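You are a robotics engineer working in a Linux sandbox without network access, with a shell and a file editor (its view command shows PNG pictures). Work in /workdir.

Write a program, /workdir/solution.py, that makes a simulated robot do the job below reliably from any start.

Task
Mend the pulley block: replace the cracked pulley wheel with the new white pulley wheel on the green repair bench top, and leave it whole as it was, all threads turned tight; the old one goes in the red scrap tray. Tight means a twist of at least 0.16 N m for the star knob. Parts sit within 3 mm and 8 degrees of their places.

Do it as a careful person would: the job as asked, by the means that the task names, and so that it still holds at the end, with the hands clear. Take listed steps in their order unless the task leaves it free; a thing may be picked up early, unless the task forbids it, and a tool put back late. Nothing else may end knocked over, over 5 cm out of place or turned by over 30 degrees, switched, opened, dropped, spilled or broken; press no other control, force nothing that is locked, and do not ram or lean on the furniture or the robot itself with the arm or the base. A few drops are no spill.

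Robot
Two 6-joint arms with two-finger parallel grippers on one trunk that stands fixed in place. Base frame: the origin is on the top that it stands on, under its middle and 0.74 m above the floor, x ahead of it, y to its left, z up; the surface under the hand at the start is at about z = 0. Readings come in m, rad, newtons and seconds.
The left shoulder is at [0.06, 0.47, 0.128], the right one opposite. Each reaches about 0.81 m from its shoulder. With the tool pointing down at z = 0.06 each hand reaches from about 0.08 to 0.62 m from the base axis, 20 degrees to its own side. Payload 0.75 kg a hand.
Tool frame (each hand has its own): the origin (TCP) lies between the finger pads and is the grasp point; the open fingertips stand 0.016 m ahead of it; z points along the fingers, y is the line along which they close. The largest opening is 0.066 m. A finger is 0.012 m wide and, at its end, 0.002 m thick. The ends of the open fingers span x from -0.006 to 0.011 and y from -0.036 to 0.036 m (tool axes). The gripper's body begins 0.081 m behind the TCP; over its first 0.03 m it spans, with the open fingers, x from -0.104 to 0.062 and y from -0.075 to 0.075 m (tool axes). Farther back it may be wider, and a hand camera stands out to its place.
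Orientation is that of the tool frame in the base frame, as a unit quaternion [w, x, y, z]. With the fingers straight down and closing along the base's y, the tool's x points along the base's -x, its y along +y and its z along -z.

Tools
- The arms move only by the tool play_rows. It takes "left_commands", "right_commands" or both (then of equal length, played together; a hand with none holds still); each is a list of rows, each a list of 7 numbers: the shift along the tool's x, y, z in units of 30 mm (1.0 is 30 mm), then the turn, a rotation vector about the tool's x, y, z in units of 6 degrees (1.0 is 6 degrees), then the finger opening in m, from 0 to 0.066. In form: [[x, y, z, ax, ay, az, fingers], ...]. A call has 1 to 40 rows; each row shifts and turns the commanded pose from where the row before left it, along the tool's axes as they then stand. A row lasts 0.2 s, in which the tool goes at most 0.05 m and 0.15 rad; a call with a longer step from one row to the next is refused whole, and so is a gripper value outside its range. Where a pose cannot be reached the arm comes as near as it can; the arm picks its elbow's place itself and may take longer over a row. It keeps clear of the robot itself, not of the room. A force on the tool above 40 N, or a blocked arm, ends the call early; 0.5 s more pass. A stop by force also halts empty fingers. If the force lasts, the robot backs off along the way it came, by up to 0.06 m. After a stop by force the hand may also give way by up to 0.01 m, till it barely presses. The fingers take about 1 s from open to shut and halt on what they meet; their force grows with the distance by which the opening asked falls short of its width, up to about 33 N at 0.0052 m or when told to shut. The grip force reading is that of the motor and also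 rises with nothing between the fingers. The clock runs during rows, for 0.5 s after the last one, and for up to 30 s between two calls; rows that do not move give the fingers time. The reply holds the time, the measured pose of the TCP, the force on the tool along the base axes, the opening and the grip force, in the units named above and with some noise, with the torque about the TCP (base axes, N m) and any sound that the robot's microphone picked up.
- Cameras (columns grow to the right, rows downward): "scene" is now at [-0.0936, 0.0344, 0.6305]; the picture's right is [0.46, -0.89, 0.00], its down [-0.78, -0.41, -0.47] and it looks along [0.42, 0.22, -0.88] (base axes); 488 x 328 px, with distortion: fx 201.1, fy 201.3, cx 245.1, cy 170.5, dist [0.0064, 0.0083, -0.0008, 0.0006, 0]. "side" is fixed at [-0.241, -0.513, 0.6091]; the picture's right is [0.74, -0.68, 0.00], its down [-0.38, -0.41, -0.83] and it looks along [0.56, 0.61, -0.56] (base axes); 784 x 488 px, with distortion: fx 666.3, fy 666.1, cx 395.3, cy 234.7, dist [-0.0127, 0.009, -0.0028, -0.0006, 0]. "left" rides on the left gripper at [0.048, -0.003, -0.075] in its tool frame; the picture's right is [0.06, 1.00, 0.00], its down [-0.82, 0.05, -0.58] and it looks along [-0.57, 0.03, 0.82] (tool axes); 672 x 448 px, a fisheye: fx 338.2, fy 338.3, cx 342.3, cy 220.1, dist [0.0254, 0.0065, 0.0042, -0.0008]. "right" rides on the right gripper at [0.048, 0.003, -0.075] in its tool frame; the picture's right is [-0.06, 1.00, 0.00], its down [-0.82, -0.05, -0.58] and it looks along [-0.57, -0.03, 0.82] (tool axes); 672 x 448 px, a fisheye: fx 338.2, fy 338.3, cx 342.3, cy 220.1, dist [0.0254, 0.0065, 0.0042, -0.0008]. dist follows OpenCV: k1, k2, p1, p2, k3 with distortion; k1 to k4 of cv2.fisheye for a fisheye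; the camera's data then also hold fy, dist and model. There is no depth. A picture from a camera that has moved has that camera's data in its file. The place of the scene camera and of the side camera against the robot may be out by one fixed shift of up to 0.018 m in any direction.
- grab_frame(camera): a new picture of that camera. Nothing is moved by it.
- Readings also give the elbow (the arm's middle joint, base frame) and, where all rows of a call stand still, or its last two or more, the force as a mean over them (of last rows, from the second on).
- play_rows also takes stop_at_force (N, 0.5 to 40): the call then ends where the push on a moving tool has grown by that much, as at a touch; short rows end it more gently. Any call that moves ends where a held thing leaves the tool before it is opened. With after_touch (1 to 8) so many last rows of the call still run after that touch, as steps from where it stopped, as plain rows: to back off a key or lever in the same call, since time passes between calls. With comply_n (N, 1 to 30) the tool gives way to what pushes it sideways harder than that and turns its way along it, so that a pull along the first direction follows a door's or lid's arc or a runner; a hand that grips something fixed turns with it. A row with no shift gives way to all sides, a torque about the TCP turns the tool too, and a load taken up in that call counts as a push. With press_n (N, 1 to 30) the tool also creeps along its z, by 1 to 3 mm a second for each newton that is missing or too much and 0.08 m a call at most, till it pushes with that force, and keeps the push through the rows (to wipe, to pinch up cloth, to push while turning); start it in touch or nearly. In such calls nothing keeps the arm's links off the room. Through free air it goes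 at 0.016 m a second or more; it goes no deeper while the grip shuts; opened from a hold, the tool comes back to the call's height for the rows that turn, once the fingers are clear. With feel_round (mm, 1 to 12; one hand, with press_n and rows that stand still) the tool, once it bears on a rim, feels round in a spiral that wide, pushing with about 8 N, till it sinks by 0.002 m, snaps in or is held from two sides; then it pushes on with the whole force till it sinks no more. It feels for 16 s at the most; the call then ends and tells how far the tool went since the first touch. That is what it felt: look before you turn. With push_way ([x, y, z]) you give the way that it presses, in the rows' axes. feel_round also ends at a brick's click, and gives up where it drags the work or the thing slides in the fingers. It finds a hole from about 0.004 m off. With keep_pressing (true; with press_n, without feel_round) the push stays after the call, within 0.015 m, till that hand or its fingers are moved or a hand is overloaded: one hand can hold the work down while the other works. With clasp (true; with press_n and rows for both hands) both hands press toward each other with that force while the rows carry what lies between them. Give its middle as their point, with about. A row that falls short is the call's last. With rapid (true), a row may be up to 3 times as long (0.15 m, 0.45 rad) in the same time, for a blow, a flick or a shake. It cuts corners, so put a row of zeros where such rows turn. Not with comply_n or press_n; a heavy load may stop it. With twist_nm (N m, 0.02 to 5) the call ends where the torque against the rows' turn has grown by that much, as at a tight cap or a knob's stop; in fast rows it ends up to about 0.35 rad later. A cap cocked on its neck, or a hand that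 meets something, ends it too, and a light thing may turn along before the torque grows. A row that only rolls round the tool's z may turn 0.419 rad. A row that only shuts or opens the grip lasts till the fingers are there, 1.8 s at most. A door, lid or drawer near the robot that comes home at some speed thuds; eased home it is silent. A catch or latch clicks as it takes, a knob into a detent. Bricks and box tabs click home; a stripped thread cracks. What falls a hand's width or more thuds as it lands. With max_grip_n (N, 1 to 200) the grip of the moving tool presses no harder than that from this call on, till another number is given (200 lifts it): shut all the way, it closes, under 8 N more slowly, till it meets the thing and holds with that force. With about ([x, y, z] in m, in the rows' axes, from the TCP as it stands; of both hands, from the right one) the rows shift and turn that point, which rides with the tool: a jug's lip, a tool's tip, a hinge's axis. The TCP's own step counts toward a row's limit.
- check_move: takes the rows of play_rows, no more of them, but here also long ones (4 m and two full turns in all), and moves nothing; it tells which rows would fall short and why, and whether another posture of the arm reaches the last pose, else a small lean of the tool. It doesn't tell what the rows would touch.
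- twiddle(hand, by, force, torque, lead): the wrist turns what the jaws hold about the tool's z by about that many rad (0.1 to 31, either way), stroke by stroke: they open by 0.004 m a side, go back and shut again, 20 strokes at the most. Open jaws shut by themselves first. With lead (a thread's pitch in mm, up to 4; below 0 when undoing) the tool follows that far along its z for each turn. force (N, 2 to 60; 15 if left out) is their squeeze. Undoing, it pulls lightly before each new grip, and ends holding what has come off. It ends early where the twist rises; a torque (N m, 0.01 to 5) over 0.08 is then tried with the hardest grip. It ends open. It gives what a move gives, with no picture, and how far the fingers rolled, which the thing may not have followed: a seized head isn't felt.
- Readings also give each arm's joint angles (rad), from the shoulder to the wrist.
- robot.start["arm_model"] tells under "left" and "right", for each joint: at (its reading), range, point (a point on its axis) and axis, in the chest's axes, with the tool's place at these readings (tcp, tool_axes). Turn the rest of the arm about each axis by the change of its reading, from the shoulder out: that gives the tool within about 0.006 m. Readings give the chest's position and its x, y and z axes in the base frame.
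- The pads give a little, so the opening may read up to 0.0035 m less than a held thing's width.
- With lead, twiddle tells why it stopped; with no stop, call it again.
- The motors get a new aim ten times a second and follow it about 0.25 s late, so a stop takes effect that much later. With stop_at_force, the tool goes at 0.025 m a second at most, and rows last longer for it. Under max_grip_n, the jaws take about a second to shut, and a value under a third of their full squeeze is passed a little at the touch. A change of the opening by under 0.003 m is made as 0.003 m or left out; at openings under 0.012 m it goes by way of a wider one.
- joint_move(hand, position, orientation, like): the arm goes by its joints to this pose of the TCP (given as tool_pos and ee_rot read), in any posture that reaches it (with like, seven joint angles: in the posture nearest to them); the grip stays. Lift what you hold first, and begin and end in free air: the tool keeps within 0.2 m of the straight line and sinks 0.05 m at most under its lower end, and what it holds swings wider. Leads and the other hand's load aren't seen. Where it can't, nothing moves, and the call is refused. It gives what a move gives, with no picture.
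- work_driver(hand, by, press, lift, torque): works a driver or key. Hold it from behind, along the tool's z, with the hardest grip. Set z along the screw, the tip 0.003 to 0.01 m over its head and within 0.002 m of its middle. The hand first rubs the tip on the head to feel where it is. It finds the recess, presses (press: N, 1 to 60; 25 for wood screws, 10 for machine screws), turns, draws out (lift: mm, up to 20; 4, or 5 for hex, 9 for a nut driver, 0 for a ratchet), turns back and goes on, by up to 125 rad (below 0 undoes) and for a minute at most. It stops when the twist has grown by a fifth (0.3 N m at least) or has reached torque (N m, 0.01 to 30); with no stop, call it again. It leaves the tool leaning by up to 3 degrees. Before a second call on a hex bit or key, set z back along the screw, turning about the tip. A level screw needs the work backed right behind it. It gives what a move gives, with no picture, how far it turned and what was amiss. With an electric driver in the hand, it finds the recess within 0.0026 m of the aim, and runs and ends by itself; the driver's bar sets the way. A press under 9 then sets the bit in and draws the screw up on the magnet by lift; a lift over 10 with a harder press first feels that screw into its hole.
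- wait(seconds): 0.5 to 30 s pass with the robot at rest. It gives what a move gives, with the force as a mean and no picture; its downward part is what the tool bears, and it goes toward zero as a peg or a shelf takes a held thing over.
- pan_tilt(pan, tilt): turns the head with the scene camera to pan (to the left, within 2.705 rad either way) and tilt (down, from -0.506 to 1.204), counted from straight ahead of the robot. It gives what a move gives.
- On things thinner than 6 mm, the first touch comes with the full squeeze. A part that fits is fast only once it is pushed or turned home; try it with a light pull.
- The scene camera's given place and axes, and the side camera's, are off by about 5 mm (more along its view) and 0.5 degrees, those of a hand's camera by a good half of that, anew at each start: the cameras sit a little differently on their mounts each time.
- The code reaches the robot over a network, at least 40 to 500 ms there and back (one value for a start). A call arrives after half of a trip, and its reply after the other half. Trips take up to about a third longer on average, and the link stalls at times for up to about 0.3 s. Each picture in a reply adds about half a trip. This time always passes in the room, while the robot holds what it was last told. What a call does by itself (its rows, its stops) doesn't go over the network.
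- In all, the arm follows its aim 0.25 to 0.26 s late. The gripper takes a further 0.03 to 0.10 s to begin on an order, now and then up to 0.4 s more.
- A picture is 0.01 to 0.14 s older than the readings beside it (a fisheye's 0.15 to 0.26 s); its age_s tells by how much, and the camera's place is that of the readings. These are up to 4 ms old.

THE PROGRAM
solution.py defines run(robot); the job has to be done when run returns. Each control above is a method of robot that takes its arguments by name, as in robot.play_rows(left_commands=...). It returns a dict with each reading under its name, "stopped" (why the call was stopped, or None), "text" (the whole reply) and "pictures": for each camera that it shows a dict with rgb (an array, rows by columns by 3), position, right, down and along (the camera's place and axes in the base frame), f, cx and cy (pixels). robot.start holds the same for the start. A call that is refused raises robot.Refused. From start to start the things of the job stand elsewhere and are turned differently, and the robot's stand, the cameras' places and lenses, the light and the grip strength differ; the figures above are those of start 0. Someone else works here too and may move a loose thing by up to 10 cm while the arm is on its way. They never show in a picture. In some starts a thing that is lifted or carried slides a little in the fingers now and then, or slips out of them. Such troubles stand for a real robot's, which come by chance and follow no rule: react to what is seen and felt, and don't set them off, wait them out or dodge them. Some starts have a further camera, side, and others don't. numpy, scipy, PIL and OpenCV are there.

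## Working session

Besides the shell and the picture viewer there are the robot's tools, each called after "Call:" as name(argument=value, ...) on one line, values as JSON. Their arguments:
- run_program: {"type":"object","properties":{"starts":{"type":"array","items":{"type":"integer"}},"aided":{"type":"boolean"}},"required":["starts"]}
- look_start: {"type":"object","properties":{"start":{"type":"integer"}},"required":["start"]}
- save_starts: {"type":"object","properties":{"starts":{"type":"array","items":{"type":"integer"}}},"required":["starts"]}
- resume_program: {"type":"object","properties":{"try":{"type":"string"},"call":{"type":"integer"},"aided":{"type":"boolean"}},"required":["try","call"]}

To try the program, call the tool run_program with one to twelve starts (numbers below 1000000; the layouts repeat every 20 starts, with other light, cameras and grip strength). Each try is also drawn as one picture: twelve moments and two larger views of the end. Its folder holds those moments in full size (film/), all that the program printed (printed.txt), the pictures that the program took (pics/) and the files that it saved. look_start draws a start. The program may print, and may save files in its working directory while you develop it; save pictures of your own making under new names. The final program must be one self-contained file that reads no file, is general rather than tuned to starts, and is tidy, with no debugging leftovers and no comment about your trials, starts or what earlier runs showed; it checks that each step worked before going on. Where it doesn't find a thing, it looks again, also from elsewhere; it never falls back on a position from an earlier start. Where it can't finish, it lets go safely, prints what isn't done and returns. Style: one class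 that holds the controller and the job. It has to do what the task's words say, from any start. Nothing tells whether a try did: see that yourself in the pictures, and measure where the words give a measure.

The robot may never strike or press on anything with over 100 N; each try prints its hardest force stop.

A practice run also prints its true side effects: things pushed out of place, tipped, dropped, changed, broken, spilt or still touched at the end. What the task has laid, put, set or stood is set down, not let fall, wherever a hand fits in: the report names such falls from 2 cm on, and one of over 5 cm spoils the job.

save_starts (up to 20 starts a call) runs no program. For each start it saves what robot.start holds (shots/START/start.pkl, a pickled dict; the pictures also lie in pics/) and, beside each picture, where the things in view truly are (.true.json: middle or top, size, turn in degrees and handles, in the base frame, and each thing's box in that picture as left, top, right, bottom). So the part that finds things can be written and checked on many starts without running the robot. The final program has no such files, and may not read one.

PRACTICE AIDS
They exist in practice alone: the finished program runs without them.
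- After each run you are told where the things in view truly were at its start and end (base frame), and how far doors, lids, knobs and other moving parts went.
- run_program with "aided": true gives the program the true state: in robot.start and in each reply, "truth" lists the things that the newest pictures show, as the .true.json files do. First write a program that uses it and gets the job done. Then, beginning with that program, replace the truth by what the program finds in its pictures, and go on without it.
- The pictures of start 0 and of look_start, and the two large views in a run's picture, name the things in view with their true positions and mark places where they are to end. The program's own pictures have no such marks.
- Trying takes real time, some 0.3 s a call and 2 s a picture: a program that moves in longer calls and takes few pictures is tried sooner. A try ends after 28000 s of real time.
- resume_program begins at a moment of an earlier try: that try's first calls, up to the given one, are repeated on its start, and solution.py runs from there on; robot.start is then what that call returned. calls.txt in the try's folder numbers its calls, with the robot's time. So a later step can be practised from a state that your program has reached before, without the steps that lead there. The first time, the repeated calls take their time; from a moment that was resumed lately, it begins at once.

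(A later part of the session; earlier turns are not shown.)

```bash
cd /workdir && for s in 93 95 99; do echo "=== $s"; grep -E 'DROP|LYING|FOUND|FAILED|places|stands|stray|tipped|ROOM|LOST|SEARCH|MISPL|dragged|CHECK' runs/028_start$s/log.txt | cut -c1-170 | tail -42; done
```

```text
=== 93
  1005 stands False [0.25, 0.18, 0.22]
  1011 LYING washer views 3 overlap 0.45 middle [212.55 125.72   4.  ] tilt 0 az 0 low 0.0 cpu 0.1 TRUTH [([-168, -150, 5], 0), ([-95, -184, 4], 0)]
  1011 stands False [0.28, 0.19, 0.29]
  1021 places 3 [[-164.0, 413.0, 4.0], [-203.0, 413.0, 4.0], [-249.0, 434.0, 4.0]]
  1028 places 3 [[-175.0, -150.0, 4.0], [-234.0, -168.0, 4.0], [-21.0, -229.0, 4.0]]
  1034 LYING washer views 3 overlap 0.56 middle [-222.6 -177.6   22. ] tilt 0 az 0 low 18.0 cpu 0.1 TRUTH [([-168, -150, 5], 0), ([-95, -184, 4], 0)]
  1034 stands False [0.24, 0.19, 0.26]
  1040 LYING washer views 3 overlap 0.55 middle [-222.12 -178.01   20.  ] tilt 0 az 0 low 16.1 cpu 0.1 TRUTH [([-168, -150, 5], 0), ([-95, -184, 4], 0)]
  1040 stands False [0.27, 0.3, 0.23]
  1052 places 3 [[327.0, -312.0, 28.0], [222.0, -163.0, 4.0], [295.0, -303.0, 22.0]]
  1056 SEARCH FAILED the washer is nowhere to be seen [([-168, -150, 5], 0), ([-95, -184, 4], 0)]
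  1058 SEARCH washer
  1064 places 3 [[-224.0, -172.0, 4.0], [-173.0, -150.0, 4.0], [-22.0, -251.0, 16.0]]
  1070 LYING washer views 3 overlap 0.56 middle [-222.23 -178.7    20.  ] tilt 0 az 0 low 16.1 cpu 0.1 TRUTH [([-168, -150, 5], 0), ([-95, -184, 4], 0)]
  1070 stands False [0.22, 0.26, 0.24]
  1076 LYING washer views 3 overlap 0.56 middle [-222.37 -176.79   20.  ] tilt 0 az 0 low 16.1 cpu 0.1 TRUTH [([-168, -150, 5], 0), ([-95, -184, 4], 0)]
  1076 stands False [0.37, 0.19, 0.22]
  1085 places 1 [[-223.0, -180.0, 4.0], [-173.0, -151.0, 4.0], [-17.0, -267.0, 4.0]]
  1091 LYING washer views 3 overlap 0.56 middle [-221.48 -178.14   18.  ] tilt 0 az 0 low 14.1 cpu 0.1 TRUTH [([-168, -150, 5], 0), ([-95, -184, 4], 0)]
  1091 stands False [0.28, 0.31, 0.18]
  1097 LYING washer views 3 overlap 0.55 middle [-222.37 -177.73   25.  ] tilt 0 az 0 low 21.1 cpu 0.1 TRUTH [([-168, -150, 5], 0), ([-95, -184, 4], 0)]
  1097 stands False [0.23, 0.26, 0.29]
  1109 places 3 [[252.0, 155.0, 22.0], [206.0, 129.0, 4.0], [208.0, 96.0, 4.0]]
  1116 LYING washer views 3 overlap 0.46 middle [211.26 124.44   4.  ] tilt 0 az 0 low 0.0 cpu 0.1 TRUTH [([-168, -150, 5], 0), ([-95, -184, 4], 0)]
  1116 stands False [0.3, 0.18, 0.19]
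  1122 LYING washer views 3 overlap 0.45 middle [212.01 126.28   7.  ] tilt 0 az 0 low 3.0 cpu 0.1 TRUTH [([-168, -150, 5], 0), ([-95, -184, 4], 0)]
  1122 stands False [0.21, 0.17, 0.18]
  1129 LYING washer views 3 overlap 0.39 middle [212.01  48.04  12.6 ] tilt 90 az 6 low 0.0 cpu 0.1 TRUTH [([-168, -150, 5], 0), ([-95, -184, 4], 0)]
  1136 places 3 [[207.0, 130.0, 4.0], [174.0, 134.0, 34.0], [207.0, 97.0, 4.0]]
  1142 LYING washer views 3 overlap 0.44 middle [211.8  126.88   7.  ] tilt 0 az 0 low 3.0 cpu 0.1 TRUTH [([-168, -150, 5], 0), ([-95, -184, 4], 0)]
  1142 stands False [0.27, 0.22, 0.17]
  1148 LYING washer views 3 overlap 0.44 middle [213.3  125.72   4.  ] tilt 0 az 0 low 0.0 cpu 0.1 TRUTH [([-168, -150, 5], 0), ([-95, -184, 4], 0)]
  1148 stands False [0.27, 0.14, 0.32]
  1155 LYING washer views 3 overlap 0.38 middle [212.14  45.98  12.6 ] tilt 90 az -172 low 0.0 cpu 0.1 TRUTH [([-168, -150, 5], 0), ([-95, -184, 4], 0)]
  1162 places 3 [[-164.0, 413.0, 4.0], [-198.0, 413.0, 4.0], [-253.0, 437.0, 4.0]]
  1169 places 3 [[-175.0, -150.0, 4.0], [-229.0, -170.0, 10.0], [-19.0, -231.0, 4.0]]
  1175 LYING washer views 3 overlap 0.56 middle [-222.6 -177.6   22. ] tilt 0 az 0 low 18.0 cpu 0.1 TRUTH [([-168, -150, 5], 0), ([-95, -184, 4], 0)]
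  1175 stands False [0.21, 0.23, 0.38]
  1181 LYING washer views 3 overlap 0.56 middle [-222.87 -178.76   19.  ] tilt 0 az 0 low 15.1 cpu 0.1 TRUTH [([-168, -150, 5], 0), ([-95, -184, 4], 0)]
  1181 stands False [0.25, 0.32, 0.12]
  1193 places 3 [[327.0, -316.0, 22.0], [222.0, -161.0, 4.0], [297.0, -299.0, 34.0]]
  1197 SEARCH FAILED the washer is nowhere to be seen [([-168, -150, 5], 0), ([-95, -184, 4], 0)]
=== 95
  287 NO ROOM cover [-48.84 126.71   0.34]
  287 SEARCH cover
  294 places 3 [[-49.0, 127.0, 4.0]]
  294 LYING cover views 3 overlap 0.94 middle [-49.59 128.96   4.  ] tilt 0 az 0 low 0.0 cpu 0.9 TRUTH [([-44, 128, 5], 0)]
  294 stands True [0.63, 0.7, 0.89]
  294 FOUND cover  [-49.81 126.91  -0.3 ] [([-44, 128, 5], 0)]
  297 NO ROOM cover [-48.65 126.68   0.36]
  297 SEARCH cover
  304 places 3 [[-49.0, 127.0, 4.0]]
  304 LYING cover views 3 overlap 0.94 middle [-49.4  128.93   4.  ] tilt 0 az 0 low 0.0 cpu 1.0 TRUTH [([-44, 128, 5], 0)]
  304 stands True [0.61, 0.68, 0.89]
  304 FOUND cover  [-49.79 126.81  -0.45] [([-44, 128, 5], 0)]
  309 NO ROOM cover [-48.66 126.84   0.45]
  309 SEARCH cover
  316 places 3 [[-49.0, 127.0, 4.0]]
  316 LYING cover views 3 overlap 0.94 middle [-49.41 128.34   4.  ] tilt 0 az 0 low 0.0 cpu 1.0 TRUTH [([-44, 128, 5], 0)]
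  316 stands True [0.61, 0.69, 0.88]
  316 FOUND cover  [-49.62 126.75  -0.5 ] [([-44, 128, 5], 0)]
  319 NO ROOM cover [-48.54 126.6    0.44]
  319 SEARCH cover
  326 places 3 [[-49.0, 127.0, 4.0]]
  326 LYING cover views 3 overlap 0.94 middle [-49.29 128.1    4.  ] tilt 0 az 0 low 0.0 cpu 0.9 TRUTH [([-44, 128, 5], 0)]
  326 stands True [0.62, 0.7, 0.87]
  326 FOUND cover  [-49.49 126.69  -0.31] [([-44, 128, 5], 0)]
  329 NO ROOM cover [-48.58 127.04   0.63]
  329 SEARCH cover
  336 places 3 [[-49.0, 127.0, 4.0]]
  336 LYING cover views 3 overlap 0.94 middle [-49.33 128.54   4.  ] tilt 0 az 0 low 0.0 cpu 0.9 TRUTH [([-44, 128, 5], 0)]
  336 stands True [0.61, 0.69, 0.88]
  336 FOUND cover  [-49.67 126.74  -0.24] [([-44, 128, 5], 0)]
  339 NO ROOM cover [-48.66 126.83   0.42]
  339 SEARCH cover
  346 places 3 [[-49.0, 127.0, 4.0]]
  346 LYING cover views 3 overlap 0.94 middle [-49.41 128.33   4.  ] tilt 0 az 0 low 0.0 cpu 1.0 TRUTH [([-44, 128, 5], 0)]
  346 stands True [0.62, 0.71, 0.89]
  346 FOUND cover  [-49.7  126.54  -0.49] [([-44, 128, 5], 0)]
  349 NO ROOM cover [-48.73 126.64   0.4 ]
  349 SEARCH cover
  356 places 3 [[-49.0, 127.0, 4.0]]
  356 LYING cover views 3 overlap 0.94 middle [-49.48 128.14   4.  ] tilt 0 az 0 low 0.0 cpu 0.9 TRUTH [([-44, 128, 5], 0)]
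  356 stands True [0.62, 0.7, 0.88]
  356 FOUND cover  [-49.38 126.7   -0.39] [([-44, 128, 5], 0)]
=== 99
  332 LYING washer views 3 overlap 0.53 middle [-116.13 -160.7    14.  ] tilt 90 az 168 low 1.4 cpu 0.1 TRUTH [([-114, -160, 14], 90), ([-25, 171, 5], 0)]
  332 stands False [0.32, 0.22, 0.3]
  338 LYING washer views 3 overlap 0.48 middle [ 230.88 -300.13   12.6 ] tilt 90 az -172 low 0.0 cpu 0.1 TRUTH [([-114, -160, 14], 90), ([-25, 171, 5], 0)]
  338 stands False [0.23, 0.21, 0.21]
  338 SEARCH FAILED the washer is nowhere to be seen [([-114, -160, 14], 90), ([-25, 171, 5], 0)]
  340 SEARCH washer
  347 places 3 [[-117.0, -153.0, 22.0], [-179.0, 263.0, 4.0], [-216.0, 264.0, 4.0]]
  351 LYING washer views 2 overlap 0.38 middle [-111.7  -163.89   12.6 ] tilt 90 az 37 low 0.0 cpu 0.1 TRUTH [([-114, -160, 14], 90), ([-25, 171, 5], 0)]
  354 places 1 [[210.0, 443.0, 4.0], [155.0, 420.0, 4.0], [131.0, 394.0, 34.0]]
  378 places 3 [[-127.0, -171.0, 4.0], [-107.0, -145.0, 22.0], [213.0, -129.0, 4.0]]
  385 LYING washer views 3 overlap 0.52 middle [-115.92 -160.08   14.  ] tilt 90 az -11 low 1.4 cpu 0.1 TRUTH [([-114, -160, 14], 90), ([-25, 171, 5], 0)]
  385 stands False [0.26, 0.31, 0.2]
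  390 LYING washer views 2 overlap 0.38 middle [-115.92 -163.83   14.  ] tilt 90 az 167 low 1.4 cpu 0.1 TRUTH [([-114, -160, 14], 90), ([-25, 171, 5], 0)]
  396 LYING washer views 3 overlap 0.35 middle [213.1  -99.02  12.6 ] tilt 90 az 9 low 0.0 cpu 0.1 TRUTH [([-114, -160, 14], 90), ([-25, 171, 5], 0)]
  402 places 3 [[203.0, -34.0, 4.0], [-167.0, 264.0, 4.0], [-133.0, 268.0, 28.0]]
  410 places 3 [[-155.0, 266.0, 4.0], [-188.0, 264.0, 4.0]]
  414 places 2 [[106.0, -400.0, 22.0], [-115.0, -161.0, 16.0], [-273.0, -362.0, 4.0]]
  415 LYING washer views 2 overlap 0.42 middle [-114.72 -162.54   16.  ] tilt 90 az 15 low 3.4 cpu 0.1 TRUTH [([-114, -160, 14], 90), ([-25, 171, 5], 0)]
  415 stands False [0.2, 0.22]
  428 places 3 [[316.0, -365.0, 4.0], [-122.0, -165.0, 4.0], [295.0, -340.0, 22.0]]
  439 LYING washer views 3 overlap 0.49 middle [-116.54 -161.04   17.  ] tilt 90 az -28 low 4.4 cpu 0.1 TRUTH [([-114, -160, 14], 90), ([-25, 171, 5], 0)]
  439 stands False [0.16, 0.22, 0.26]
  443 SEARCH FAILED the washer is nowhere to be seen [([-114, -160, 14], 90), ([-25, 171, 5], 0)]
  445 SEARCH washer
  452 places 3 [[-115.0, -153.0, 22.0], [-175.0, 263.0, 4.0], [-218.0, 264.0, 4.0]]
  456 LYING washer views 2 overlap 0.43 middle [-110.2  -166.55    7.  ] tilt 0 az 0 low 3.0 cpu 0.1 TRUTH [([-114, -160, 14], 90), ([-25, 171, 5], 0)]
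  456 stands False [0.3, 0.31]
  459 places 1 [[149.0, 418.0, 4.0], [125.0, 394.0, 34.0], [213.0, 442.0, 4.0]]
  483 places 3 [[-129.0, -173.0, 4.0], [-107.0, -144.0, 28.0], [215.0, -132.0, 4.0]]
  490 LYING washer views 3 overlap 0.48 middle [-115.92 -160.08   14.  ] tilt 90 az 173 low 1.4 cpu 0.1 TRUTH [([-114, -160, 14], 90), ([-25, 171, 5], 0)]
  490 stands False [0.34, 0.28, 0.21]
  495 LYING washer views 2 overlap 0.35 middle [-117.42 -163.08   16.  ] tilt 90 az 156 low 3.4 cpu 0.1 TRUTH [([-114, -160, 14], 90), ([-25, 171, 5], 0)]
  501 LYING washer views 3 overlap 0.39 middle [ 214.53 -119.46   12.6 ] tilt 90 az 6 low 0.0 cpu 0.1 TRUTH [([-114, -160, 14], 90), ([-25, 171, 5], 0)]
  507 places 3 [[203.0, -36.0, 4.0], [-163.0, 264.0, 4.0], [-130.0, 268.0, 28.0]]
  515 places 3 [[-155.0, 266.0, 4.0], [-199.0, 264.0, 4.0]]
  519 places 2 [[108.0, -400.0, 22.0], [-115.0, -159.0, 16.0], [-269.0, -360.0, 4.0]]
  520 LYING washer views 2 overlap 0.40 middle [-114.72 -162.2    16.  ] tilt 90 az 18 low 3.4 cpu 0.1 TRUTH [([-114, -160, 14], 90), ([-25, 171, 5], 0)]
  520 stands False [0.14, 0.23]
  533 places 3 [[316.0, -367.0, 4.0], [295.0, -341.0, 22.0], [257.0, -321.0, 4.0]]
  548 LYING washer views 3 overlap 0.44 middle [ 236.88 -300.13    4.  ] tilt 0 az 0 low 0.0 cpu 0.1 TRUTH [([-114, -160, 14], 90), ([-25, 171, 5], 0)]
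  548 stands False [0.23, 0.2, 0.21]
  548 SEARCH FAILED the washer is nowhere to be seen [([-114, -160, 14], 90), ([-25, 171, 5], 0)]
```

```bash
cd /workdir && cat dev/drop.py dev/exp3.py solution.py dev/off.py dev/t_v.py
```

```text
"""practice only: opens the fingers in mid-carry to exercise the recovery"""
from exp3 import *
class Dropper(Spy):
    plan=None;origin=None
    def play_rows(s,**a):
        key=next(k for k in a if 'commands' in k);rows=a[key];arm=s.j.arms[key[:-9]]
        if s.plan is not None and s.origin is not None and arm.held and s.armed():
            T=arm.command
            for k,r in enumerate(rows):
                T=T@pose(np.array(r[:3])*0.03,np.radians(np.array(r[3:6])*6))
                if norm(T[:3,3]-s.origin)>s.plan:
                    s.j.p('DROP',arm.held.label,round(s.plan*1e3));s.plan=None;w=min(0.066,arm.width+0.009)
                    a[key]=[list(r) for r in rows[:k]]+[[*r[:6],w] for r in (list(rows[k:k+2])+[[0]*7]*3)[:3]]
                    r=dict(Spy.__getattr__(s,'play_rows')(**a));r['stopped']='stopped: the held thing left the tool (test)';r[key[:-9]+'_width']=0.0
                    return r
        return Spy.__getattr__(s,'play_rows')(**a)
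    def armed(s):
        names=[sys._getframe(k).f_code.co_name for k in range(2,9)]
        return ('rise' in names or 'travel' in names) and 'rest' not in names
class D(X):
    def close_on(j,a,p):
        super().close_on(a,p);j.robot.origin=a.command[:3,3].copy()
def dsetup(robot,cls=D):
    robot=Dropper(robot);j=cls(robot);j.t0=time.time();robot.j=j;return j
def dresume(robot,path):
    j=resume(robot,path,D);j.robot=Dropper(robot,j.robot.n);j.robot.j=j;return j
def drops(j,which,seed,low=0.035,high=0.07,last=99):
    rng=np.random.default_rng(seed)
    for i,(_,step,part) in list(enumerate(j.steps()))[j.done:last]:
        j.robot.origin=None;j.robot.plan=rng.uniform(low,high) if i in which else None
        j.persist(step,part)
    j.call_on(None)
def lresume(robot,run,look,st):
    j=dresume(robot,f'{run}/state{st:03d}.pkl');vars(j).update(pickle.load(open(f'/workdir/runs/{run}/look{look:03d}.pkl','rb'))['state']);j.robot.n=look;return j
def guarded(f):
    def run(robot):
        try: f(robot)
        except RuntimeError as e: print('GAVE UP',str(e)[:100])
    return run
def misplace(j,part,rng):
    """practice only: the part is believed to be up to 10 cm from where it is"""
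    pts=j.obstacles([part])
    for _ in range(60):
        a=rng.uniform(0,6.28);T=pose(rng.uniform(0.06,0.1)*np.array([np.cos(a),np.sin(a),0]))@part.T@pose(turn=(0,0,rng.uniform(-.4,.4)))
        old,part.T=part.T,T
        if part_clearance(T,part.kind,pts)>0.01 and any(j.reaches(a,part) for a in j.arms.values()):
            j.p('MISPLACED',part.label,old[:3,3]*1e3,'->',T[:3,3]*1e3);return
        part.T=old
def trial(j,seed,pdrop,pmove,low=0.035,high=0.085,last=99):
    rng=np.random.default_rng(seed);which=rng.random(14)<pdrop;moved=rng.random(14)<pmove;plans=rng.uniform(low,high,14)
    for i,(verb,step,part) in list(enumerate(j.steps()))[j.done:last]:
        j.robot.origin=None;j.robot.plan=plans[i] if which[i] else None
        if verb=='scrap' and pmove: misplace(j,j.parts['tray'],rng)
        if verb=='fit' and moved[i]: misplace(j,part,rng)
        j.persist(step,part)
    j.call_on(None);print('DONE')
from dbg import *
import time,job
NAMES=dict(knob='star knob',washer='thick washer',cover='cover plate',wheel='white pulley',cracked='cracked',tray='scrap tray',spacer='spacer')
_bp=job.best_pose;_fr=job.fit_rims
SH=[]
def fr(*a):
    r=_fr(*a);SH.append(round(float(r[1]),2));return r
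job.fit_rims=fr
def sh():
    r=SH[:];SH.clear();return r
_lp=job.lying_pose;_lk=job.likely_places;J=[]
def lp(views,kind,place):
    t=time.process_time();T,o=_lp(views,kind,place);j=J[0]
    j.p('LYING',kind,'views',len(views),'overlap %.2f'%o,'middle',apply(T,middle(kind))*1e3,'tilt %.0f'%np.degrees(np.arccos(T[2,2])),'az %.0f'%np.degrees(np.arctan2(T[1,2],T[0,2])),'low %.1f'%(stood_up(T,kind)[2,3]*1e3),'cpu %.1f'%(time.process_time()-t),'TRUTH',j.truths(kind));return T,o
def lk(views,kind,c,half,bare):
    r=_lk(views,kind,c,half,bare)
    if half>0.1: J[0].p('places',len(views),np.round(np.array(r)*1e3).tolist())
    return r
job.lying_pose=lp;job.likely_places=lk
class X(PulleyMender):
    def truths(j,kind):
        return [(np.round(apply(j.base(j.main),np.array(t['centre']))*1e3).astype(int).tolist(),t['tilt']) for t in j.robot.truth or [] if NAMES[kind] in t['name'] and 'centre' in t]
    def upright_pose(j,*a): sh();r=super().upright_pose(*a);j.p('stands',r is not None,sh());return r
    def has_room(j,p,g):
        r=super().has_room(p,g)
        if not r: j.p('NO ROOM',p.label,p.T[:3,3]*1e3)
        return r
    def stray_grasp(j,a,p):
        r=super().stray_grasp(a,p);j.p('stray room %.1f'%(r[1]*1e3));return r
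    def drag_out(j,a,p):
        m=j.move
        def mv(*k,**o): e=m(*k,**o);j.show(a,'drag move');return e
        j.move=mv
        try: super().drag_out(a,p)
        finally: del j.move
        j.p('dragged',p.T[:3,3]*1e3)
    def pick_stray(j,a,p,G):
        try: super().pick_stray(a,p,G)
        finally: j.show(a,'picked stray, lean %.0f'%np.degrees(np.arccos(-j.tool(a)[2,2])))
    def tip_out(j,a):
        super().tip_out(a);j.show(a,'tipped out, lean %.0f'%np.degrees(np.arccos(-j.tool(a)[2,2])))
    def p(j,*a): print(' ',j.robot.n,*a,file=j.robot.log2,flush=True)
    def snap(j,a):
        J[:]=[j]
        raw=j.robot.grab_frame(camera=a.name)['pictures'][a.name];tag=':'.join(f for f in (sys._getframe(k).f_code.co_name for k in (2,3,4,5)))
        pickle.dump(dict(pic=raw,state={k:v for k,v in state(j).items() if k not in('spots','clutter')},tag=tag,arm=a.name,truth=j.robot.truth),open(f'look{j.robot.n:03d}.pkl','wb'))
        return balanced(raw)
    def persist(j,step,*part):
        super().persist(step,*part);j.done=getattr(j,'done',-1)+1
        pickle.dump(state(j),open(f'state{j.robot.n:03d}.pkl','wb'));j.p('CHECKPOINT',j.done,step.__name__,[p.label for p in part],'clock',j.reply['clock'],'wall',round(time.time()-j.t0))
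    def play(j,a,commands,*k,**o):
        q0=a.q;lead=j.leads(a,j.tool(a));c0=j.inverse(a,a.command,a.q)
        try: return super().play(a,commands,*k,**o)
        finally:
            path=[];q=q0
            for C in commands:
                q=j.inverse(a,C,q if q is not None else a.q);path.append(q)
            tag=':'.join(sys._getframe(i).f_code.co_name for i in (1,2,3))
            pickle.dump(dict(n=j.robot.n,arm=a.name,q0=q0,c0=c0,path=path,q=a.q,lead=lead,tag=tag,held=a.held and a.held.kind,F=j.reply[a.name+'_force'],M=j.reply[a.name+'_ft_torque'],tool=j.tool(a),still=k[0] if k else o.get('still',2),w=a.width,t=j.reply['clock']),j.robot.jl);j.robot.jl.flush()
    def show(j,a,tag=''): j.p(tag,'tcp',j.tool(a)[:3,3]*1e3,'w',a.width,'F',j.reply[a.name+'_force'],'q6',round(a.q[5],2))
    def see_block(j,a,pic):
        b=j.tool(a);ok=super().see_block(a,pic);j.p('block',a.name,ok,gap(j.tool(a),b)*1e3);return ok
    def see_plate(j,a):
        v=super().see_plate(a);j.p('plate',twist(j.parts['plate'].T)[[0,1,5]]*1e3,sh());return v
    def see_held(j,a):
        b=a.held.in_hand;v=super().see_held(a);j.p('held',a.held.label,a.held.in_hand[:3,3]*1e3,'change',twist(inv(b)@a.held.in_hand)*1e3,'foot',j.where(a.held)[:3,3]*1e3,sh());return v
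    def locate(j,a,p,*k):
        b=p.T;ok=super().locate(a,p,*k);j.p('locate',p.label,ok,p.T[:3,3]*1e3,'change',gap(p.T,b)[[0,1,2,5]]*1e3,sh());return ok
    def is_bare(j,*a):
        r=super().is_bare(*a)
        if not r: j.p('NOT BARE')
        return r
    def search(j,p):
        J[:]=[j];j.p('SEARCH',p.label)
        try: super().search(p)
        except RuntimeError as e: j.p('SEARCH FAILED',e,j.truths(p.kind));raise
        j.p('FOUND',p.label,'seated' if p.seated else '',p.T[:3,3]*1e3,j.truths(p.kind))
    def overview(j,*a):
        v=super().overview(*a);pickle.dump(dict(view=v,truth=j.robot.truth),open(f'scene{j.robot.n:03d}.pkl','wb')) if j.robot.n>20 else 0;return v
    def lose(j,a): j.p('LOST',a.held.label,j.where(a.held)[:3,3]*1e3,j.reply['stopped']);return super().lose(a)
    def free_hands(j): j.p('FREE HANDS');super().free_hands()
    def set_down(j,a,T):
        super().set_down(a,T);j.show(a,'set down %.1f'%((j.where(a.held)[2,3]-T[2,3])*1e3))
    def thread_on(j,a,T,n):
        super().thread_on(a,T,n);j.show(a,'threaded %.1f %s'%((AXLE_TOP-j.where(a.held)[2,3])*1e3,n*1e3))
    def fit(j,a): super().fit(a);j.p('seat share',sh())
    def close_on(j,a,p):
        try: super().close_on(a,p)
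        finally: j.show(a,'gripped %s %s'%(p.label,None if p.in_hand is None else p.in_hand[:3,3]*1e3))
    def is_fast(j,a):
        z=j.tool(a)[2,3];m=j.move
        def mv(*k,**o): e=m(*k,**o);j.p('pull error',round(e[2]*1e3,1),'F',j.force(a));return e
        j.move=mv
        try: r=super().is_fast(a)
        finally: del j.move
        j.p('fast',r);return r
    def stroke(j,a,p,angle,**o):
        r=super().stroke(a,p,angle,**o);j.p('stroke %.2f'%angle,r,'turns %.2f'%(p.thread/6.283),'off',(j.tool(a)[:3,3]-(p.T@GRIPS['knob'].tool)[:3,3])*1e3,'w',a.width,'Fz',j.force(a),'Tz',j.torque(a));return r
def setup(robot,cls=X):
    robot=Spy(robot);j=cls(robot);j.t0=time.time();return j
def resume(robot,path,cls=X):
    n=int(path[-7:-4]);robot=Spy(robot,n);j=cls.__new__(cls);vars(j).update(pickle.load(open('/workdir/runs/'+path,'rb')));j.robot=robot;j.t0=time.time();return j
def go_on(j,last=99):
    for _,step,part in j.steps()[j.done:last]: j.persist(step,part)
    j.call_on(None)
import sys; sys.path[:0]=['/workdir/frozen']
import job
sys.path[1:1]=['/workdir/dev']
from drop import *
@guarded
def run(robot):
    seed=int(abs(robot.start['left_tool_pos'][0])*1e4)
    j=dsetup(robot);j.persist(j.prepare)
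    trial(j,seed,0.55,0.25,0.04,0.13)
from exp3 import *
from mont import mont
import glob,job
class Part:
    lost=False;thread=THREAD;label=property(lambda s:s.kind)
job.Part=Part
def load(run,n):
    d=pickle.load(open(glob.glob(f'/workdir/runs/{run}*/look{n:03d}.pkl')[0],'rb'));j=X.__new__(X);vars(j).update(d['state']);j.robot=SimpleNamespace(truth=d['truth'],n=n,log2=sys.stdout)
    pic=balanced(d['pic']);j.snap=lambda a:pic;j.clutter=np.zeros((0,3))
    return j,j.arms[d['arm']],pic,d['tag']
def ov(v,solids,z=4,half=70,c=None):
    P,_=rims(solids,v.solids,v.camera[:3,3]);p=project(v.pic,apply(inv(v.camera),P));p=p[inside(p,v.hidden)]
    c=np.clip(((p.mean(0) if len(p) else np.array([336,224])) if c is None else np.array(c)).astype(int),half,np.array([672,448])-half);im=v.pic['rgb'].clip(0,255)[c[1]-half:c[1]+half,c[0]-half:c[0]+half,::-1]
    im=cv2.resize((255*(im/255)**.7).astype(np.uint8),None,fx=z,fy=z,interpolation=cv2.INTER_CUBIC)
    for q in p: cv2.circle(im,tuple(np.rint((q-c+half+.5)*z-.5).astype(int)),1,(255,0,255),-1)
    return im
from cases import *
rows=[]
for name,kind,ns,c in eval(sys.argv[1]):
    j,part,views,tr=case(name,kind,ns);c=np.array(c)*1e-3
    rows.append(np.hstack([crop(v,c,int(sys.argv[2]),int(sys.argv[3])) for v in views]+[crop(v,c,int(sys.argv[2]),int(sys.argv[3]),clue=True) for v in views]))
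cv2.imwrite('/workdir/view/a.png',np.vstack(rows))
```

```bash
cd /workdir && grep -nE 'DROP|LYING|FOUND|FAILED|stray|tipped|ROOM|LOST|SEARCH|MISPL|dragged|CHECK' runs/028_start93/log.txt | cut -c1-190 | head -120; cat dev/cases.py; cat runs/028_start93/printed.txt | cut -c1-200 | head -30
```

```text
11:  25 CHECKPOINT 0 prepare [] clock 58.7 wall 93
24:  51 DROP knob 119
25:  52 LOST knob [-98.49 -21.63 112.17] stopped: the held thing left the tool (test)
27:  54 SEARCH knob
29:  66 LYING knob views 3 overlap 0.78 middle [-39.59  15.38  20.25] tilt 0 az 0 low 0.0 cpu 0.5 TRUTH [([-35, 13, 22], 139), ([9, -45, 84], 0)]
31:  66 stray room -0.5
32:  71 picked stray, lean 17 tcp [-47.51  16.5   70.39] w 0.0398 F [0.0, 0.3, -4.0] q6 -1.61
33:  76 tipped out, lean 18 tcp [-169.52 -125.45   76.73] w 0.0598 F [1.0, 0.4, -3.9] q6 -1.23
35:  82 LYING knob views 3 overlap 0.83 middle [-163.52 -122.23    6.75] tilt 180 az -90 low 0.0 cpu 0.5 TRUTH [([-156, -123, 15], 180), ([9, -45, 84], 0)]
37:  82 stray room 35.0
38:  88 picked stray, lean 35 tcp [-165.9  -122.84   64.43] w 0.0394 F [0.1, 1.0, -5.0] q6 1.44
39:  93 tipped out, lean 35 tcp [-158.02 -112.51   70.49] w 0.0594 F [0.9, 1.2, -3.0] q6 0.28
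41:  99 LYING knob views 3 overlap 0.84 middle [-158.2  -105.6    19.05] tilt 61 az -122 low 0.0 cpu 0.5 TRUTH [([-148, -102, 17], 60), ([9, -45, 84], 0)]
43:  99 stray room 51.8
44:  106 picked stray, lean 17 tcp [-159.51 -104.42   70.24] w 0.0398 F [0.2, 0.6, -4.2] q6 0.75
45:  111 tipped out, lean 35 tcp [-160.75 -119.35   71.92] w 0.06 F [0.2, -1.3, -3.8] q6 0.28
47:  117 LYING knob views 3 overlap 0.83 middle [-162.75 -121.47   20.25] tilt 0 az 0 low 0.0 cpu 0.4 TRUTH [([-155, -122, 15], 0), ([9, -45, 84], 0)]
49:  117 FOUND knob  [-162.8  -122.21   -0.1 ] [([-155, -122, 15], 0), ([9, -45, 84], 0)]
55:  131 CHECKPOINT 1 lay_aside ['knob'] clock 296.8 wall 502
68:  157 DROP knob 56
69:  158 LOST knob [-48.65 -78.33  87.43] stopped: the held thing left the tool (test)
71:  161 SEARCH knob
73:  173 LYING knob views 3 overlap 0.82 middle [-217.12  -76.83   19.05] tilt 61 az 158 low 0.0 cpu 0.4 TRUTH [([-204, -79, 17], 60), ([-216, -177, 17], 60)]
75:  173 stray room 5.6
76:  179 picked stray, lean 18 tcp [-213.87  -80.01   66.27] w 0.0394 F [0.4, 1.5, -4.4] q6 1.66
77:  184 tipped out, lean 35 tcp [113.89 -58.99  70.32] w 0.059 F [0.6, 1.7, -4.2] q6 -0.61
79:  190 LYING knob views 3 overlap 0.85 middle [114.75 -82.6   19.7 ] tilt 90 az -91 low 0.0 cpu 0.4 TRUTH [([123, -80, 17], 90), ([-216, -177, 17], 60)]
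81:  190 stray room 31.6
82:  197 picked stray, lean 17 tcp [112.86 -80.29  73.09] w 0.0396 F [0.3, 1.3, -4.9] q6 -0.92
83:  202 tipped out, lean 35 tcp [115.2  -58.54  75.06] w 0.0596 F [0.2, 0.5, -2.7] q6 -0.61
85:  208 LYING knob views 3 overlap 0.85 middle [111.73 -85.62  19.7 ] tilt 90 az -93 low 0.0 cpu 0.4 TRUTH [([120, -83, 17], 90), ([-216, -177, 17], 60)]
87:  208 stray room 28.4
88:  214 picked stray, lean 17 tcp [111.55 -83.08  73.46] w 0.0396 F [0.1, 0.0, -4.1] q6 -0.88
89:  219 tipped out, lean 35 tcp [113.24 -59.94  72.88] w 0.0596 F [0.7, 0.7, -3.9] q6 -0.61
91:  225 LYING knob views 3 overlap 0.85 middle [111.73 -85.62  19.7 ] tilt 90 az -90 low 0.0 cpu 0.4 TRUTH [([120, -83, 17], 90), ([-216, -177, 17], 60)]
93:  225 stray room 28.7
94:  231 picked stray, lean 17 tcp [113.31 -91.48  71.4 ] w 0.0396 F [0.1, -1.1, -4.6] q6 2.17
95:  237 tipped out, lean 35 tcp [114.12 -66.72  83.49] w 0.0596 F [1.0, 1.1, -3.8] q6 -1.76
97:  243 LYING knob views 3 overlap 0.82 middle [104.95 -49.42  19.7 ] tilt 90 az 121 low 0.0 cpu 0.4 TRUTH [([117, -59, 17], 90), ([-216, -177, 17], 60)]
99:  243 stray room 14.6
100:  250 picked stray, lean 17 tcp [106.69 -50.07  74.35] w 0.0382 F [-0.2, -1.5, -3.6] q6 2.11
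101:  255 tipped out, lean 35 tcp [115.62 -58.4   75.58] w 0.0582 F [0.2, 1.5, -3.4] q6 -0.62
102:  255 SEARCH FAILED the knob does not come to stand on the bench [([119, -71, 15], 60), ([-216, -177, 17], 60)]
104:  257 SEARCH knob
106:  263 LYING knob views 3 overlap 0.87 middle [109.47 -72.02  19.05] tilt 61 az -104 low -0.0 cpu 0.4 TRUTH [([119, -71, 15], 60), ([-216, -177, 17], 60)]
108:  263 stray room 20.5
109:  269 picked stray, lean 17 tcp [109.02 -68.55  71.03] w 0.0398 F [-0.3, 0.7, -4.1] q6 -0.6
110:  274 tipped out, lean 35 tcp [115.53 -55.93  73.19] w 0.0598 F [1.5, 0.4, -3.8] q6 -0.61
112:  280 LYING knob views 3 overlap 0.84 middle [114.75 -56.93  20.25] tilt 0 az 0 low 0.0 cpu 0.4 TRUTH [([123, -61, 13], 0), ([-216, -177, 17], 60)]
114:  280 FOUND knob  [114.53 -57.22   0.17] [([123, -61, 13], 0), ([-216, -177, 17], 60)]
120:  296 CHECKPOINT 2 lay_aside ['knob'] clock 664.1 wall 1057
126:  313 CHECKPOINT 3 lay_aside ['washer'] clock 688.6 wall 1091
132:  328 CHECKPOINT 4 lay_aside ['washer'] clock 711.0 wall 1120
138:  343 CHECKPOINT 5 lay_aside ['cover'] clock 732.3 wall 1148
144:  357 CHECKPOINT 6 lay_aside ['spacer'] clock 753.7 wall 1179
145:  357 MISPLACED tray [  36.76 -219.41   -0.  ] -> [ 115.45 -218.09   -0.  ]
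149:  367 SEARCH tray
151:  385 LYING tray views 3 overlap 0.82 middle [  36.36 -223.34   17.  ] tilt 0 az 0 low 4.0 cpu 0.2 TRUTH [([43, -225, 15], 0)]
153:  385 FOUND tray  [  35.14 -220.51    0.08] [([43, -225, 15], 0)]
158:  395 CHECKPOINT 7 scrap ['cracked wheel'] clock 820.0 wall 1300
162:  403 DROP new wheel 48
163:  404 LOST new wheel [-91.45  46.34  37.84] stopped: the held thing left the tool (test)
165:  407 SEARCH new wheel
167:  419 LYING wheel views 3 overlap 0.94 middle [-116.52   69.16    9.  ] tilt 0 az 0 low 0.8 cpu 0.1 TRUTH [([9, 41, 37], 0), ([-108, 68, 10], 0)]
169:  419 FOUND new wheel  [-116.31   69.66   -1.26] [([9, 41, 37], 0), ([-108, 68, 10], 0)]
179:  441 CHECKPOINT 8 put_back ['new wheel'] clock 891.1 wall 1402
188:  465 CHECKPOINT 9 put_back ['spacer'] clock 922.7 wall 1451
191:  470 DROP cover 77
192:  471 LOST cover [47.41 -1.64 81.59] stopped: the held thing left the tool (test)
194:  474 SEARCH cover
196:  486 LYING cover views 3 overlap 0.95 middle [83.91 -4.64  4.  ] tilt 0 az 0 low 0.0 cpu 1.1 TRUTH [([93, -8, 3], 0)]
198:  486 FOUND cover  [84.02 -3.87 -0.04] [([93, -8, 3], 0)]
208:  509 CHECKPOINT 10 put_back ['cover'] clock 986.0 wall 1540
209:  509 MISPLACED washer [-173.89 -149.84   -0.52] -> [-228.16 -227.22   -0.52]
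211:  511 SEARCH washer
213:  523 LYING washer views 3 overlap 0.56 middle [-222.98 -177.95   18.  ] tilt 0 az 0 low 14.1 cpu 0.1 TRUTH [([-168, -150, 5], 0), ([-95, -184, 4], 0)]
215:  529 LYING washer views 3 overlap 0.55 middle [-223.12 -177.54   23.  ] tilt 0 az 0 low 19.0 cpu 0.1 TRUTH [([-168, -150, 5], 0), ([-95, -184, 4], 0)]
218:  544 LYING washer views 3 overlap 0.55 middle [-222.98 -178.14   20.  ] tilt 0 az 0 low 16.1 cpu 0.1 TRUTH [([-168, -150, 5], 0), ([-95, -184, 4], 0)]
220:  550 LYING washer views 3 overlap 0.56 middle [-221.62 -177.73   22.  ] tilt 0 az 0 low 18.0 cpu 0.1 TRUTH [([-168, -150, 5], 0), ([-95, -184, 4], 0)]
223:  569 LYING washer views 3 overlap 0.44 middle [211.26 124.44   4.  ] tilt 0 az 0 low 0.0 cpu 0.1 TRUTH [([-168, -150, 5], 0), ([-95, -184, 4], 0)]
225:  575 LYING washer views 3 overlap 0.45 middle [210.17 126.28   7.  ] tilt 0 az 0 low 3.0 cpu 0.1 TRUTH [([-168, -150, 5], 0), ([-95, -184, 4], 0)]
228:  588 LYING washer views 3 overlap 0.43 middle [211.8  123.88   4.  ] tilt 0 az 0 low 0.0 cpu 0.1 TRUTH [([-168, -150, 5], 0), ([-95, -184, 4], 0)]
230:  594 LYING washer views 3 overlap 0.45 middle [213.3  127.22   5.  ] tilt 0 az 0 low 1.0 cpu 0.1 TRUTH [([-168, -150, 5], 0), ([-95, -184, 4], 0)]
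233:  610 LYING washer views 3 overlap 0.43 middle [211.44 126.88   6.  ] tilt 0 az 0 low 2.0 cpu 0.1 TRUTH [([-168, -150, 5], 0), ([-95, -184, 4], 0)]
236:  623 LYING washer views 3 overlap 0.57 middle [-222.6 -177.6   22. ] tilt 0 az 0 low 18.0 cpu 0.1 TRUTH [([-168, -150, 5], 0), ([-95, -184, 4], 0)]
238:  629 LYING washer views 3 overlap 0.55 middle [-222.12 -178.76   20.  ] tilt 0 az 0 low 16.1 cpu 0.1 TRUTH [([-168, -150, 5], 0), ([-95, -184, 4], 0)]
241:  643 SEARCH FAILED the washer is nowhere to be seen [([-168, -150, 5], 0), ([-95, -184, 4], 0)]
243:  645 SEARCH washer
245:  657 LYING washer views 3 overlap 0.55 middle [-222.23 -178.7    20.  ] tilt 0 az 0 low 16.1 cpu 0.1 TRUTH [([-168, -150, 5], 0), ([-95, -184, 4], 0)]
247:  663 LYING washer views 3 overlap 0.56 middle [-223.12 -177.54   20.  ] tilt 0 az 0 low 16.1 cpu 0.1 TRUTH [([-168, -150, 5], 0), ([-95, -184, 4], 0)]
250:  678 LYING washer views 3 overlap 0.54 middle [-224.48 -176.64   14.  ] tilt 0 az 0 low 10.1 cpu 0.1 TRUTH [([-168, -150, 5], 0), ([-95, -184, 4], 0)]
252:  684 LYING washer views 3 overlap 0.56 middle [-222.37 -177.73   20.  ] tilt 0 az 0 low 16.1 cpu 0.1 TRUTH [([-168, -150, 5], 0), ([-95, -184, 4], 0)]
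255:  703 LYING washer views 3 overlap 0.45 middle [212.01 123.28   5.  ] tilt 0 az 0 low 1.0 cpu 0.1 TRUTH [([-168, -150, 5], 0), ([-95, -184, 4], 0)]
257:  709 LYING washer views 3 overlap 0.45 middle [210.51 125.94  12.  ] tilt 0 az 0 low 8.1 cpu 0.1 TRUTH [([-168, -150, 5], 0), ([-95, -184, 4], 0)]
259:  716 LYING washer views 3 overlap 0.38 middle [211.26  38.36  12.6 ] tilt 90 az -177 low 0.0 cpu 0.1 TRUTH [([-168, -150, 5], 0), ([-95, -184, 4], 0)]
261:  729 LYING washer views 3 overlap 0.43 middle [211.05 127.63   9.  ] tilt 0 az 0 low 5.1 cpu 0.1 TRUTH [([-168, -150, 5], 0), ([-95, -184, 4], 0)]
263:  735 LYING washer views 3 overlap 0.45 middle [211.8  126.47   7.  ] tilt 0 az 0 low 3.0 cpu 0.1 TRUTH [([-168, -150, 5], 0), ([-95, -184, 4], 0)]
266:  751 LYING washer views 3 overlap 0.43 middle [212.19 126.88   8.  ] tilt 0 az 0 low 4.0 cpu 0.1 TRUTH [([-168, -150, 5], 0), ([-95, -184, 4], 0)]
269:  764 LYING washer views 3 overlap 0.56 middle [-222.6 -177.6   23. ] tilt 0 az 0 low 19.0 cpu 0.1 TRUTH [([-168, -150, 5], 0), ([-95, -184, 4], 0)]
271:  770 LYING washer views 3 overlap 0.56 middle [-222.87 -178.01   20.  ] tilt 0 az 0 low 16.0 cpu 0.1 TRUTH [([-168, -150, 5], 0), ([-95, -184, 4], 0)]
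274:  784 SEARCH FAILED the washer is nowhere to be seen [([-168, -150, 5], 0), ([-95, -184, 4], 0)]
276:  786 SEARCH washer
278:  798 LYING washer views 3 overlap 0.56 middle [-222.23 -178.7    20.  ] tilt 0 az 0 low 16.1 cpu 0.1 TRUTH [([-168, -150, 5], 0), ([-95, -184, 4], 0)]
280:  804 LYING washer views 3 overlap 0.56 middle [-223.12 -178.29   22.  ] tilt 0 az 0 low 18.0 cpu 0.1 TRUTH [([-168, -150, 5], 0), ([-95, -184, 4], 0)]
283:  819 LYING washer views 3 overlap 0.56 middle [-221.48 -178.14   18.  ] tilt 0 az 0 low 14.1 cpu 0.1 TRUTH [([-168, -150, 5], 0), ([-95, -184, 4], 0)]
285:  825 LYING washer views 3 overlap 0.56 middle [-221.62 -177.39   21.  ] tilt 0 az 0 low 17.1 cpu 0.1 TRUTH [([-168, -150, 5], 0), ([-95, -184, 4], 0)]
288:  844 LYING washer views 3 overlap 0.45 middle [212.01 124.44   5.  ] tilt 0 az 0 low 1.0 cpu 0.1 TRUTH [([-168, -150, 5], 0), ([-95, -184, 4], 0)]
290:  850 LYING washer views 3 overlap 0.45 middle [210.92 126.28   4.  ] tilt 0 az 0 low 0.0 cpu 0.1 TRUTH [([-168, -150, 5], 0), ([-95, -184, 4], 0)]
292:  857 LYING washer views 3 overlap 0.40 middle [211.26  48.04  12.6 ] tilt 90 az -172 low 0.0 cpu 0.1 TRUTH [([-168, -150, 5], 0), ([-95, -184, 4], 0)]
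294:  870 LYING washer views 3 overlap 0.44 middle [211.8  126.88   8.  ] tilt 0 az 0 low 4.0 cpu 0.1 TRUTH [([-168, -150, 5], 0), ([-95, -184, 4], 0)]
296:  880 LYING washer views 3 overlap 0.44 middle [211.8  124.22   4.  ] tilt 0 az 0 low 0.0 cpu 0.1 TRUTH [([-168, -150, 5], 0), ([-95, -184, 4], 0)]
300:  899 LYING washer views 3 overlap 0.56 middle [-221.85 -177.6    22.  ] tilt 0 az 0 low 18.0 cpu 0.1 TRUTH [([-168, -150, 5], 0), ([-95, -184, 4], 0)]
302:  905 LYING washer views 3 overlap 0.55 middle [-222.87 -178.76   18.  ] tilt 0 az 0 low 14.1 cpu 0.1 TRUTH [([-168, -150, 5], 0), ([-95, -184, 4], 0)]
305:  919 SEARCH FAILED the washer is nowhere to be seen [([-168, -150, 5], 0), ([-95, -184, 4], 0)]
307:  921 SEARCH washer
309:  933 LYING washer views 3 overlap 0.54 middle [-224.48 -177.2    14.  ] tilt 0 az 0 low 10.1 cpu 0.1 TRUTH [([-168, -150, 5], 0), ([-95, -184, 4], 0)]
311:  939 LYING washer views 3 overlap 0.56 middle [-223.12 -177.54   22.  ] tilt 0 az 0 low 18.0 cpu 0.1 TRUTH [([-168, -150, 5], 0), ([-95, -184, 4], 0)]
314:  954 LYING washer views 3 overlap 0.56 middle [-221.82 -177.8    17.  ] tilt 0 az 0 low 13.1 cpu 0.1 TRUTH [([-168, -150, 5], 0), ([-95, -184, 4], 0)]
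316:  960 LYING washer views 3 overlap 0.56 middle [-223.12 -178.48   21.  ] tilt 0 az 0 low 17.1 cpu 0.1 TRUTH [([-168, -150, 5], 0), ([-95, -184, 4], 0)]
319:  979 LYING washer views 3 overlap 0.39 middle [208.26 125.94  12.6 ] tilt 90 az -3 low 0.0 cpu 0.1 TRUTH [([-168, -150, 5], 0), ([-95, -184, 4], 0)]
"""groups of look_round views from drop runs, with the truth"""
from off import *
import re,os
def groups(run):
    out=[]
    for d in sorted(glob.glob(f'/workdir/runs/{run}*')):
        name=os.path.basename(d);looks=sorted(int(f[-7:-4]) for f in glob.glob(d+'/look*.pkl'))
        for l in open(d+'/log.txt'):
            m=re.match(r'\s*(\d+) LYING (\w+) views (\d)',l)
            if m: out.append((name,m[2],[n for n in looks if n<=int(m[1])][-int(m[3]):]))
    return out
def case(name,kind,ns):
    views=[]
    for n in ns:
        j,a,pic,tag=load(name,n);part=next(p for p in j.parts.values() if p.lost)
        views.append(j.with_clues(j.look(a,part),part))
    tr=[(apply(j.base(j.main),np.array(t['centre'])),t) for t in j.robot.truth if NAMES[kind] in t['name'] and 'centre' in t]
    return j,part,views,tr
def crop(v,place,half=55,z=2,solids=None,clue=False):
    c=np.clip(project(v.pic,apply(inv(v.camera),place)).astype(int),half,np.array([672,448])-half);s=np.s_[c[1]-half:c[1]+half,c[0]-half:c[0]+half]
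    im=(255*(v.pic['rgb'].clip(0,255)[s][...,::-1]/255)**.6).astype(np.uint8) if not clue else np.dstack([((v.clues[s]+1)*127).astype(np.uint8)]*3)
    im=cv2.resize(im,None,fx=z,fy=z,interpolation=cv2.INTER_CUBIC)
    if solids:
        g=np.stack(np.meshgrid((np.arange(2*half*z)+.5)/z-.5+c[0]-half,(np.arange(2*half*z)+.5)/z-.5+c[1]-half),-1)
        m=(cast(solids,v.camera[:3,3],rays(v.pic,g.reshape(-1,2))@v.camera[:3,:3].T)[1]>=0).reshape(g.shape[:2]).astype(np.uint8)
        im[m>cv2.erode(m,np.ones((3,3)))]=(255,0,255)
    return im
if __name__=='__main__':
    G=groups('024');rows=[]
    for g in G:
        if len(g[2])<3: continue
        j,part,views,tr=case(*g);c,t=min(tr,key=lambda x:x[0][2] if abs(x[0][0]+113)>3 else 9)
        print(g,np.round(c*1e3),t['tilt'],t['yaw'],[round(j.fit_part(v,part,pose((*c[:2],0)),0.008)[1],2) for v in views])
        rows.append(np.hstack([crop(v,c) for v in views]+[crop(v,c,clue=True) for v in views]))
    cv2.imwrite('/workdir/view/a.png',np.vstack([rows[i] for i in (0,1,2,3,6,7,8)]))
Trying again, because the knob slipped out of the fingers.
Trying again, because the knob slipped out of the fingers.
Trying again, because the knob does not come to stand on the bench.
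Trying again, because the new wheel slipped out of the fingers.
Trying again, because the cover slipped out of the fingers.
Trying again, because the washer is nowhere to be seen.
Trying again, because the washer is nowhere to be seen.
Trying again, because the washer is nowhere to be seen.
Trying again, because the washer is nowhere to be seen.
Trying again, because the washer is nowhere to be seen.
GAVE UP that went wrong five times
```

```bash
cd /workdir && sed -n 48,76p runs/028_start93/log.txt | cut -c1-200; cd dev; python t_v.py "[('028_start93','washer',[519,521,523],(-173,-150,4)),('028_start99','washer',[381,383,385],(-115,-160,14))]" 55 2 2>&1 | tail -3; ls /workdir/runs/028_start93/look5[12]* /workdir/runs/028_start99/look3[78]*
```

```text
  117 stands True [0.91, 0.9, 0.96]
  117 FOUND knob  [-162.8  -122.21   -0.1 ] [([-155, -122, 15], 0), ([9, -45, 84], 0)]
  119 locate knob True [-162.38 -122.27   -0.14] change [ 0.42 -0.06 -0.04  2.02] [0.93]
  123 gripped knob [ 0.09  0.   23.31] tcp [-163.   -122.24   23.16] w 0.0346 F [0.6, -0.2, -0.3] q6 -0.12
  125 held knob [ 0.47 -0.1  23.29] change [-0.39 -0.1   0.02  0.    0.84  1.15] foot [-175.67  -80.73   40.19] [0.78, 0.84]
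  127 set down 0.2 tcp [-173.42  -76.9    23.49] w 0.0346 F [-0.1, 0.3, 10.9] q6 0.76
  131 locate knob True [-173.94  -77.02   -0.15] change [-0.23  0.31 -0.15 -0.78] [0.79]
  131 CHECKPOINT 1 lay_aside ['knob'] clock 296.8 wall 502
  133 locate knob True [  0.68 -42.98  71.1 ] change [0.68 0.12 0.1  2.73] [0.72]
  140 stroke -5.31 True turns 5.21 off [-0.52  0.16  0.98] w 0.0348 Fz 0.4 Tz -0.02
  142 stroke -5.24 True turns 4.37 off [-0.79 -0.18  1.15] w 0.0348 Fz 0.2 Tz -0.02
  144 stroke -5.24 True turns 3.54 off [-0.47  0.2   1.46] w 0.0348 Fz -0.1 Tz 0.01
  146 stroke -5.24 True turns 2.71 off [-0.58 -0.04  1.55] w 0.0348 Fz -0.2 Tz -0.02
  148 stroke -5.24 True turns 1.88 off [-0.46 -0.14  1.93] w 0.0348 Fz 1.8 Tz -0.02
  150 stroke -5.25 True turns 1.04 off [-0.29  0.28  1.54] w 0.0348 Fz 1.6 Tz -0.03
  152 stroke -5.24 True turns 0.21 off [-0.42  0.25  1.66] w 0.0348 Fz 0.0 Tz -0.02
  154 stroke -5.24 True turns -0.62 off [-0.14  0.15  1.12] w 0.0348 Fz -0.2 Tz 0.02
  155 gripped knob [ 0.38  0.   25.55] tcp [  0.26 -43.03 105.63] w 0.0346 F [-0.3, -1.9, -0.5] q6 -2.61
  156 pull error 0.0 F -4.3
  156 fast False
  157 DROP knob 56
  158 LOST knob [-48.65 -78.33  87.43] stopped: the held thing left the tool (test)
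  158 FREE HANDS
  161 SEARCH knob
  167 places 3 [[-219.0, -74.0, 16.0], [-185.0, -94.0, 34.0]]
  173 LYING knob views 3 overlap 0.82 middle [-217.12  -76.83   19.05] tilt 61 az 158 low 0.0 cpu 0.4 TRUTH [([-204, -79, 17], 60), ([-216, -177, 17], 60)]
  173 stands False [0.54, 0.25, 0.19]
  173 stray room 5.6
  179 picked stray, lean 18 tcp [-213.87  -80.01   66.27] w 0.0394 F [0.4, 1.5, -4.4] q6 1.66
/workdir/runs/028_start93/look511.pkl
/workdir/runs/028_start93/look513.pkl
/workdir/runs/028_start93/look515.pkl
/workdir/runs/028_start93/look517.pkl
/workdir/runs/028_start93/look519.pkl
/workdir/runs/028_start93/look521.pkl
/workdir/runs/028_start93/look523.pkl
/workdir/runs/028_start93/look525.pkl
/workdir/runs/028_start93/look527.pkl
/workdir/runs/028_start93/look529.pkl
/workdir/runs/028_start99/look370.pkl
/workdir/runs/028_start99/look372.pkl
/workdir/runs/028_start99/look374.pkl
/workdir/runs/028_start99/look376.pkl
/workdir/runs/028_start99/look378.pkl
/workdir/runs/028_start99/look381.pkl
/workdir/runs/028_start99/look383.pkl
/workdir/runs/028_start99/look385.pkl
/workdir/runs/028_start99/look388.pkl
```

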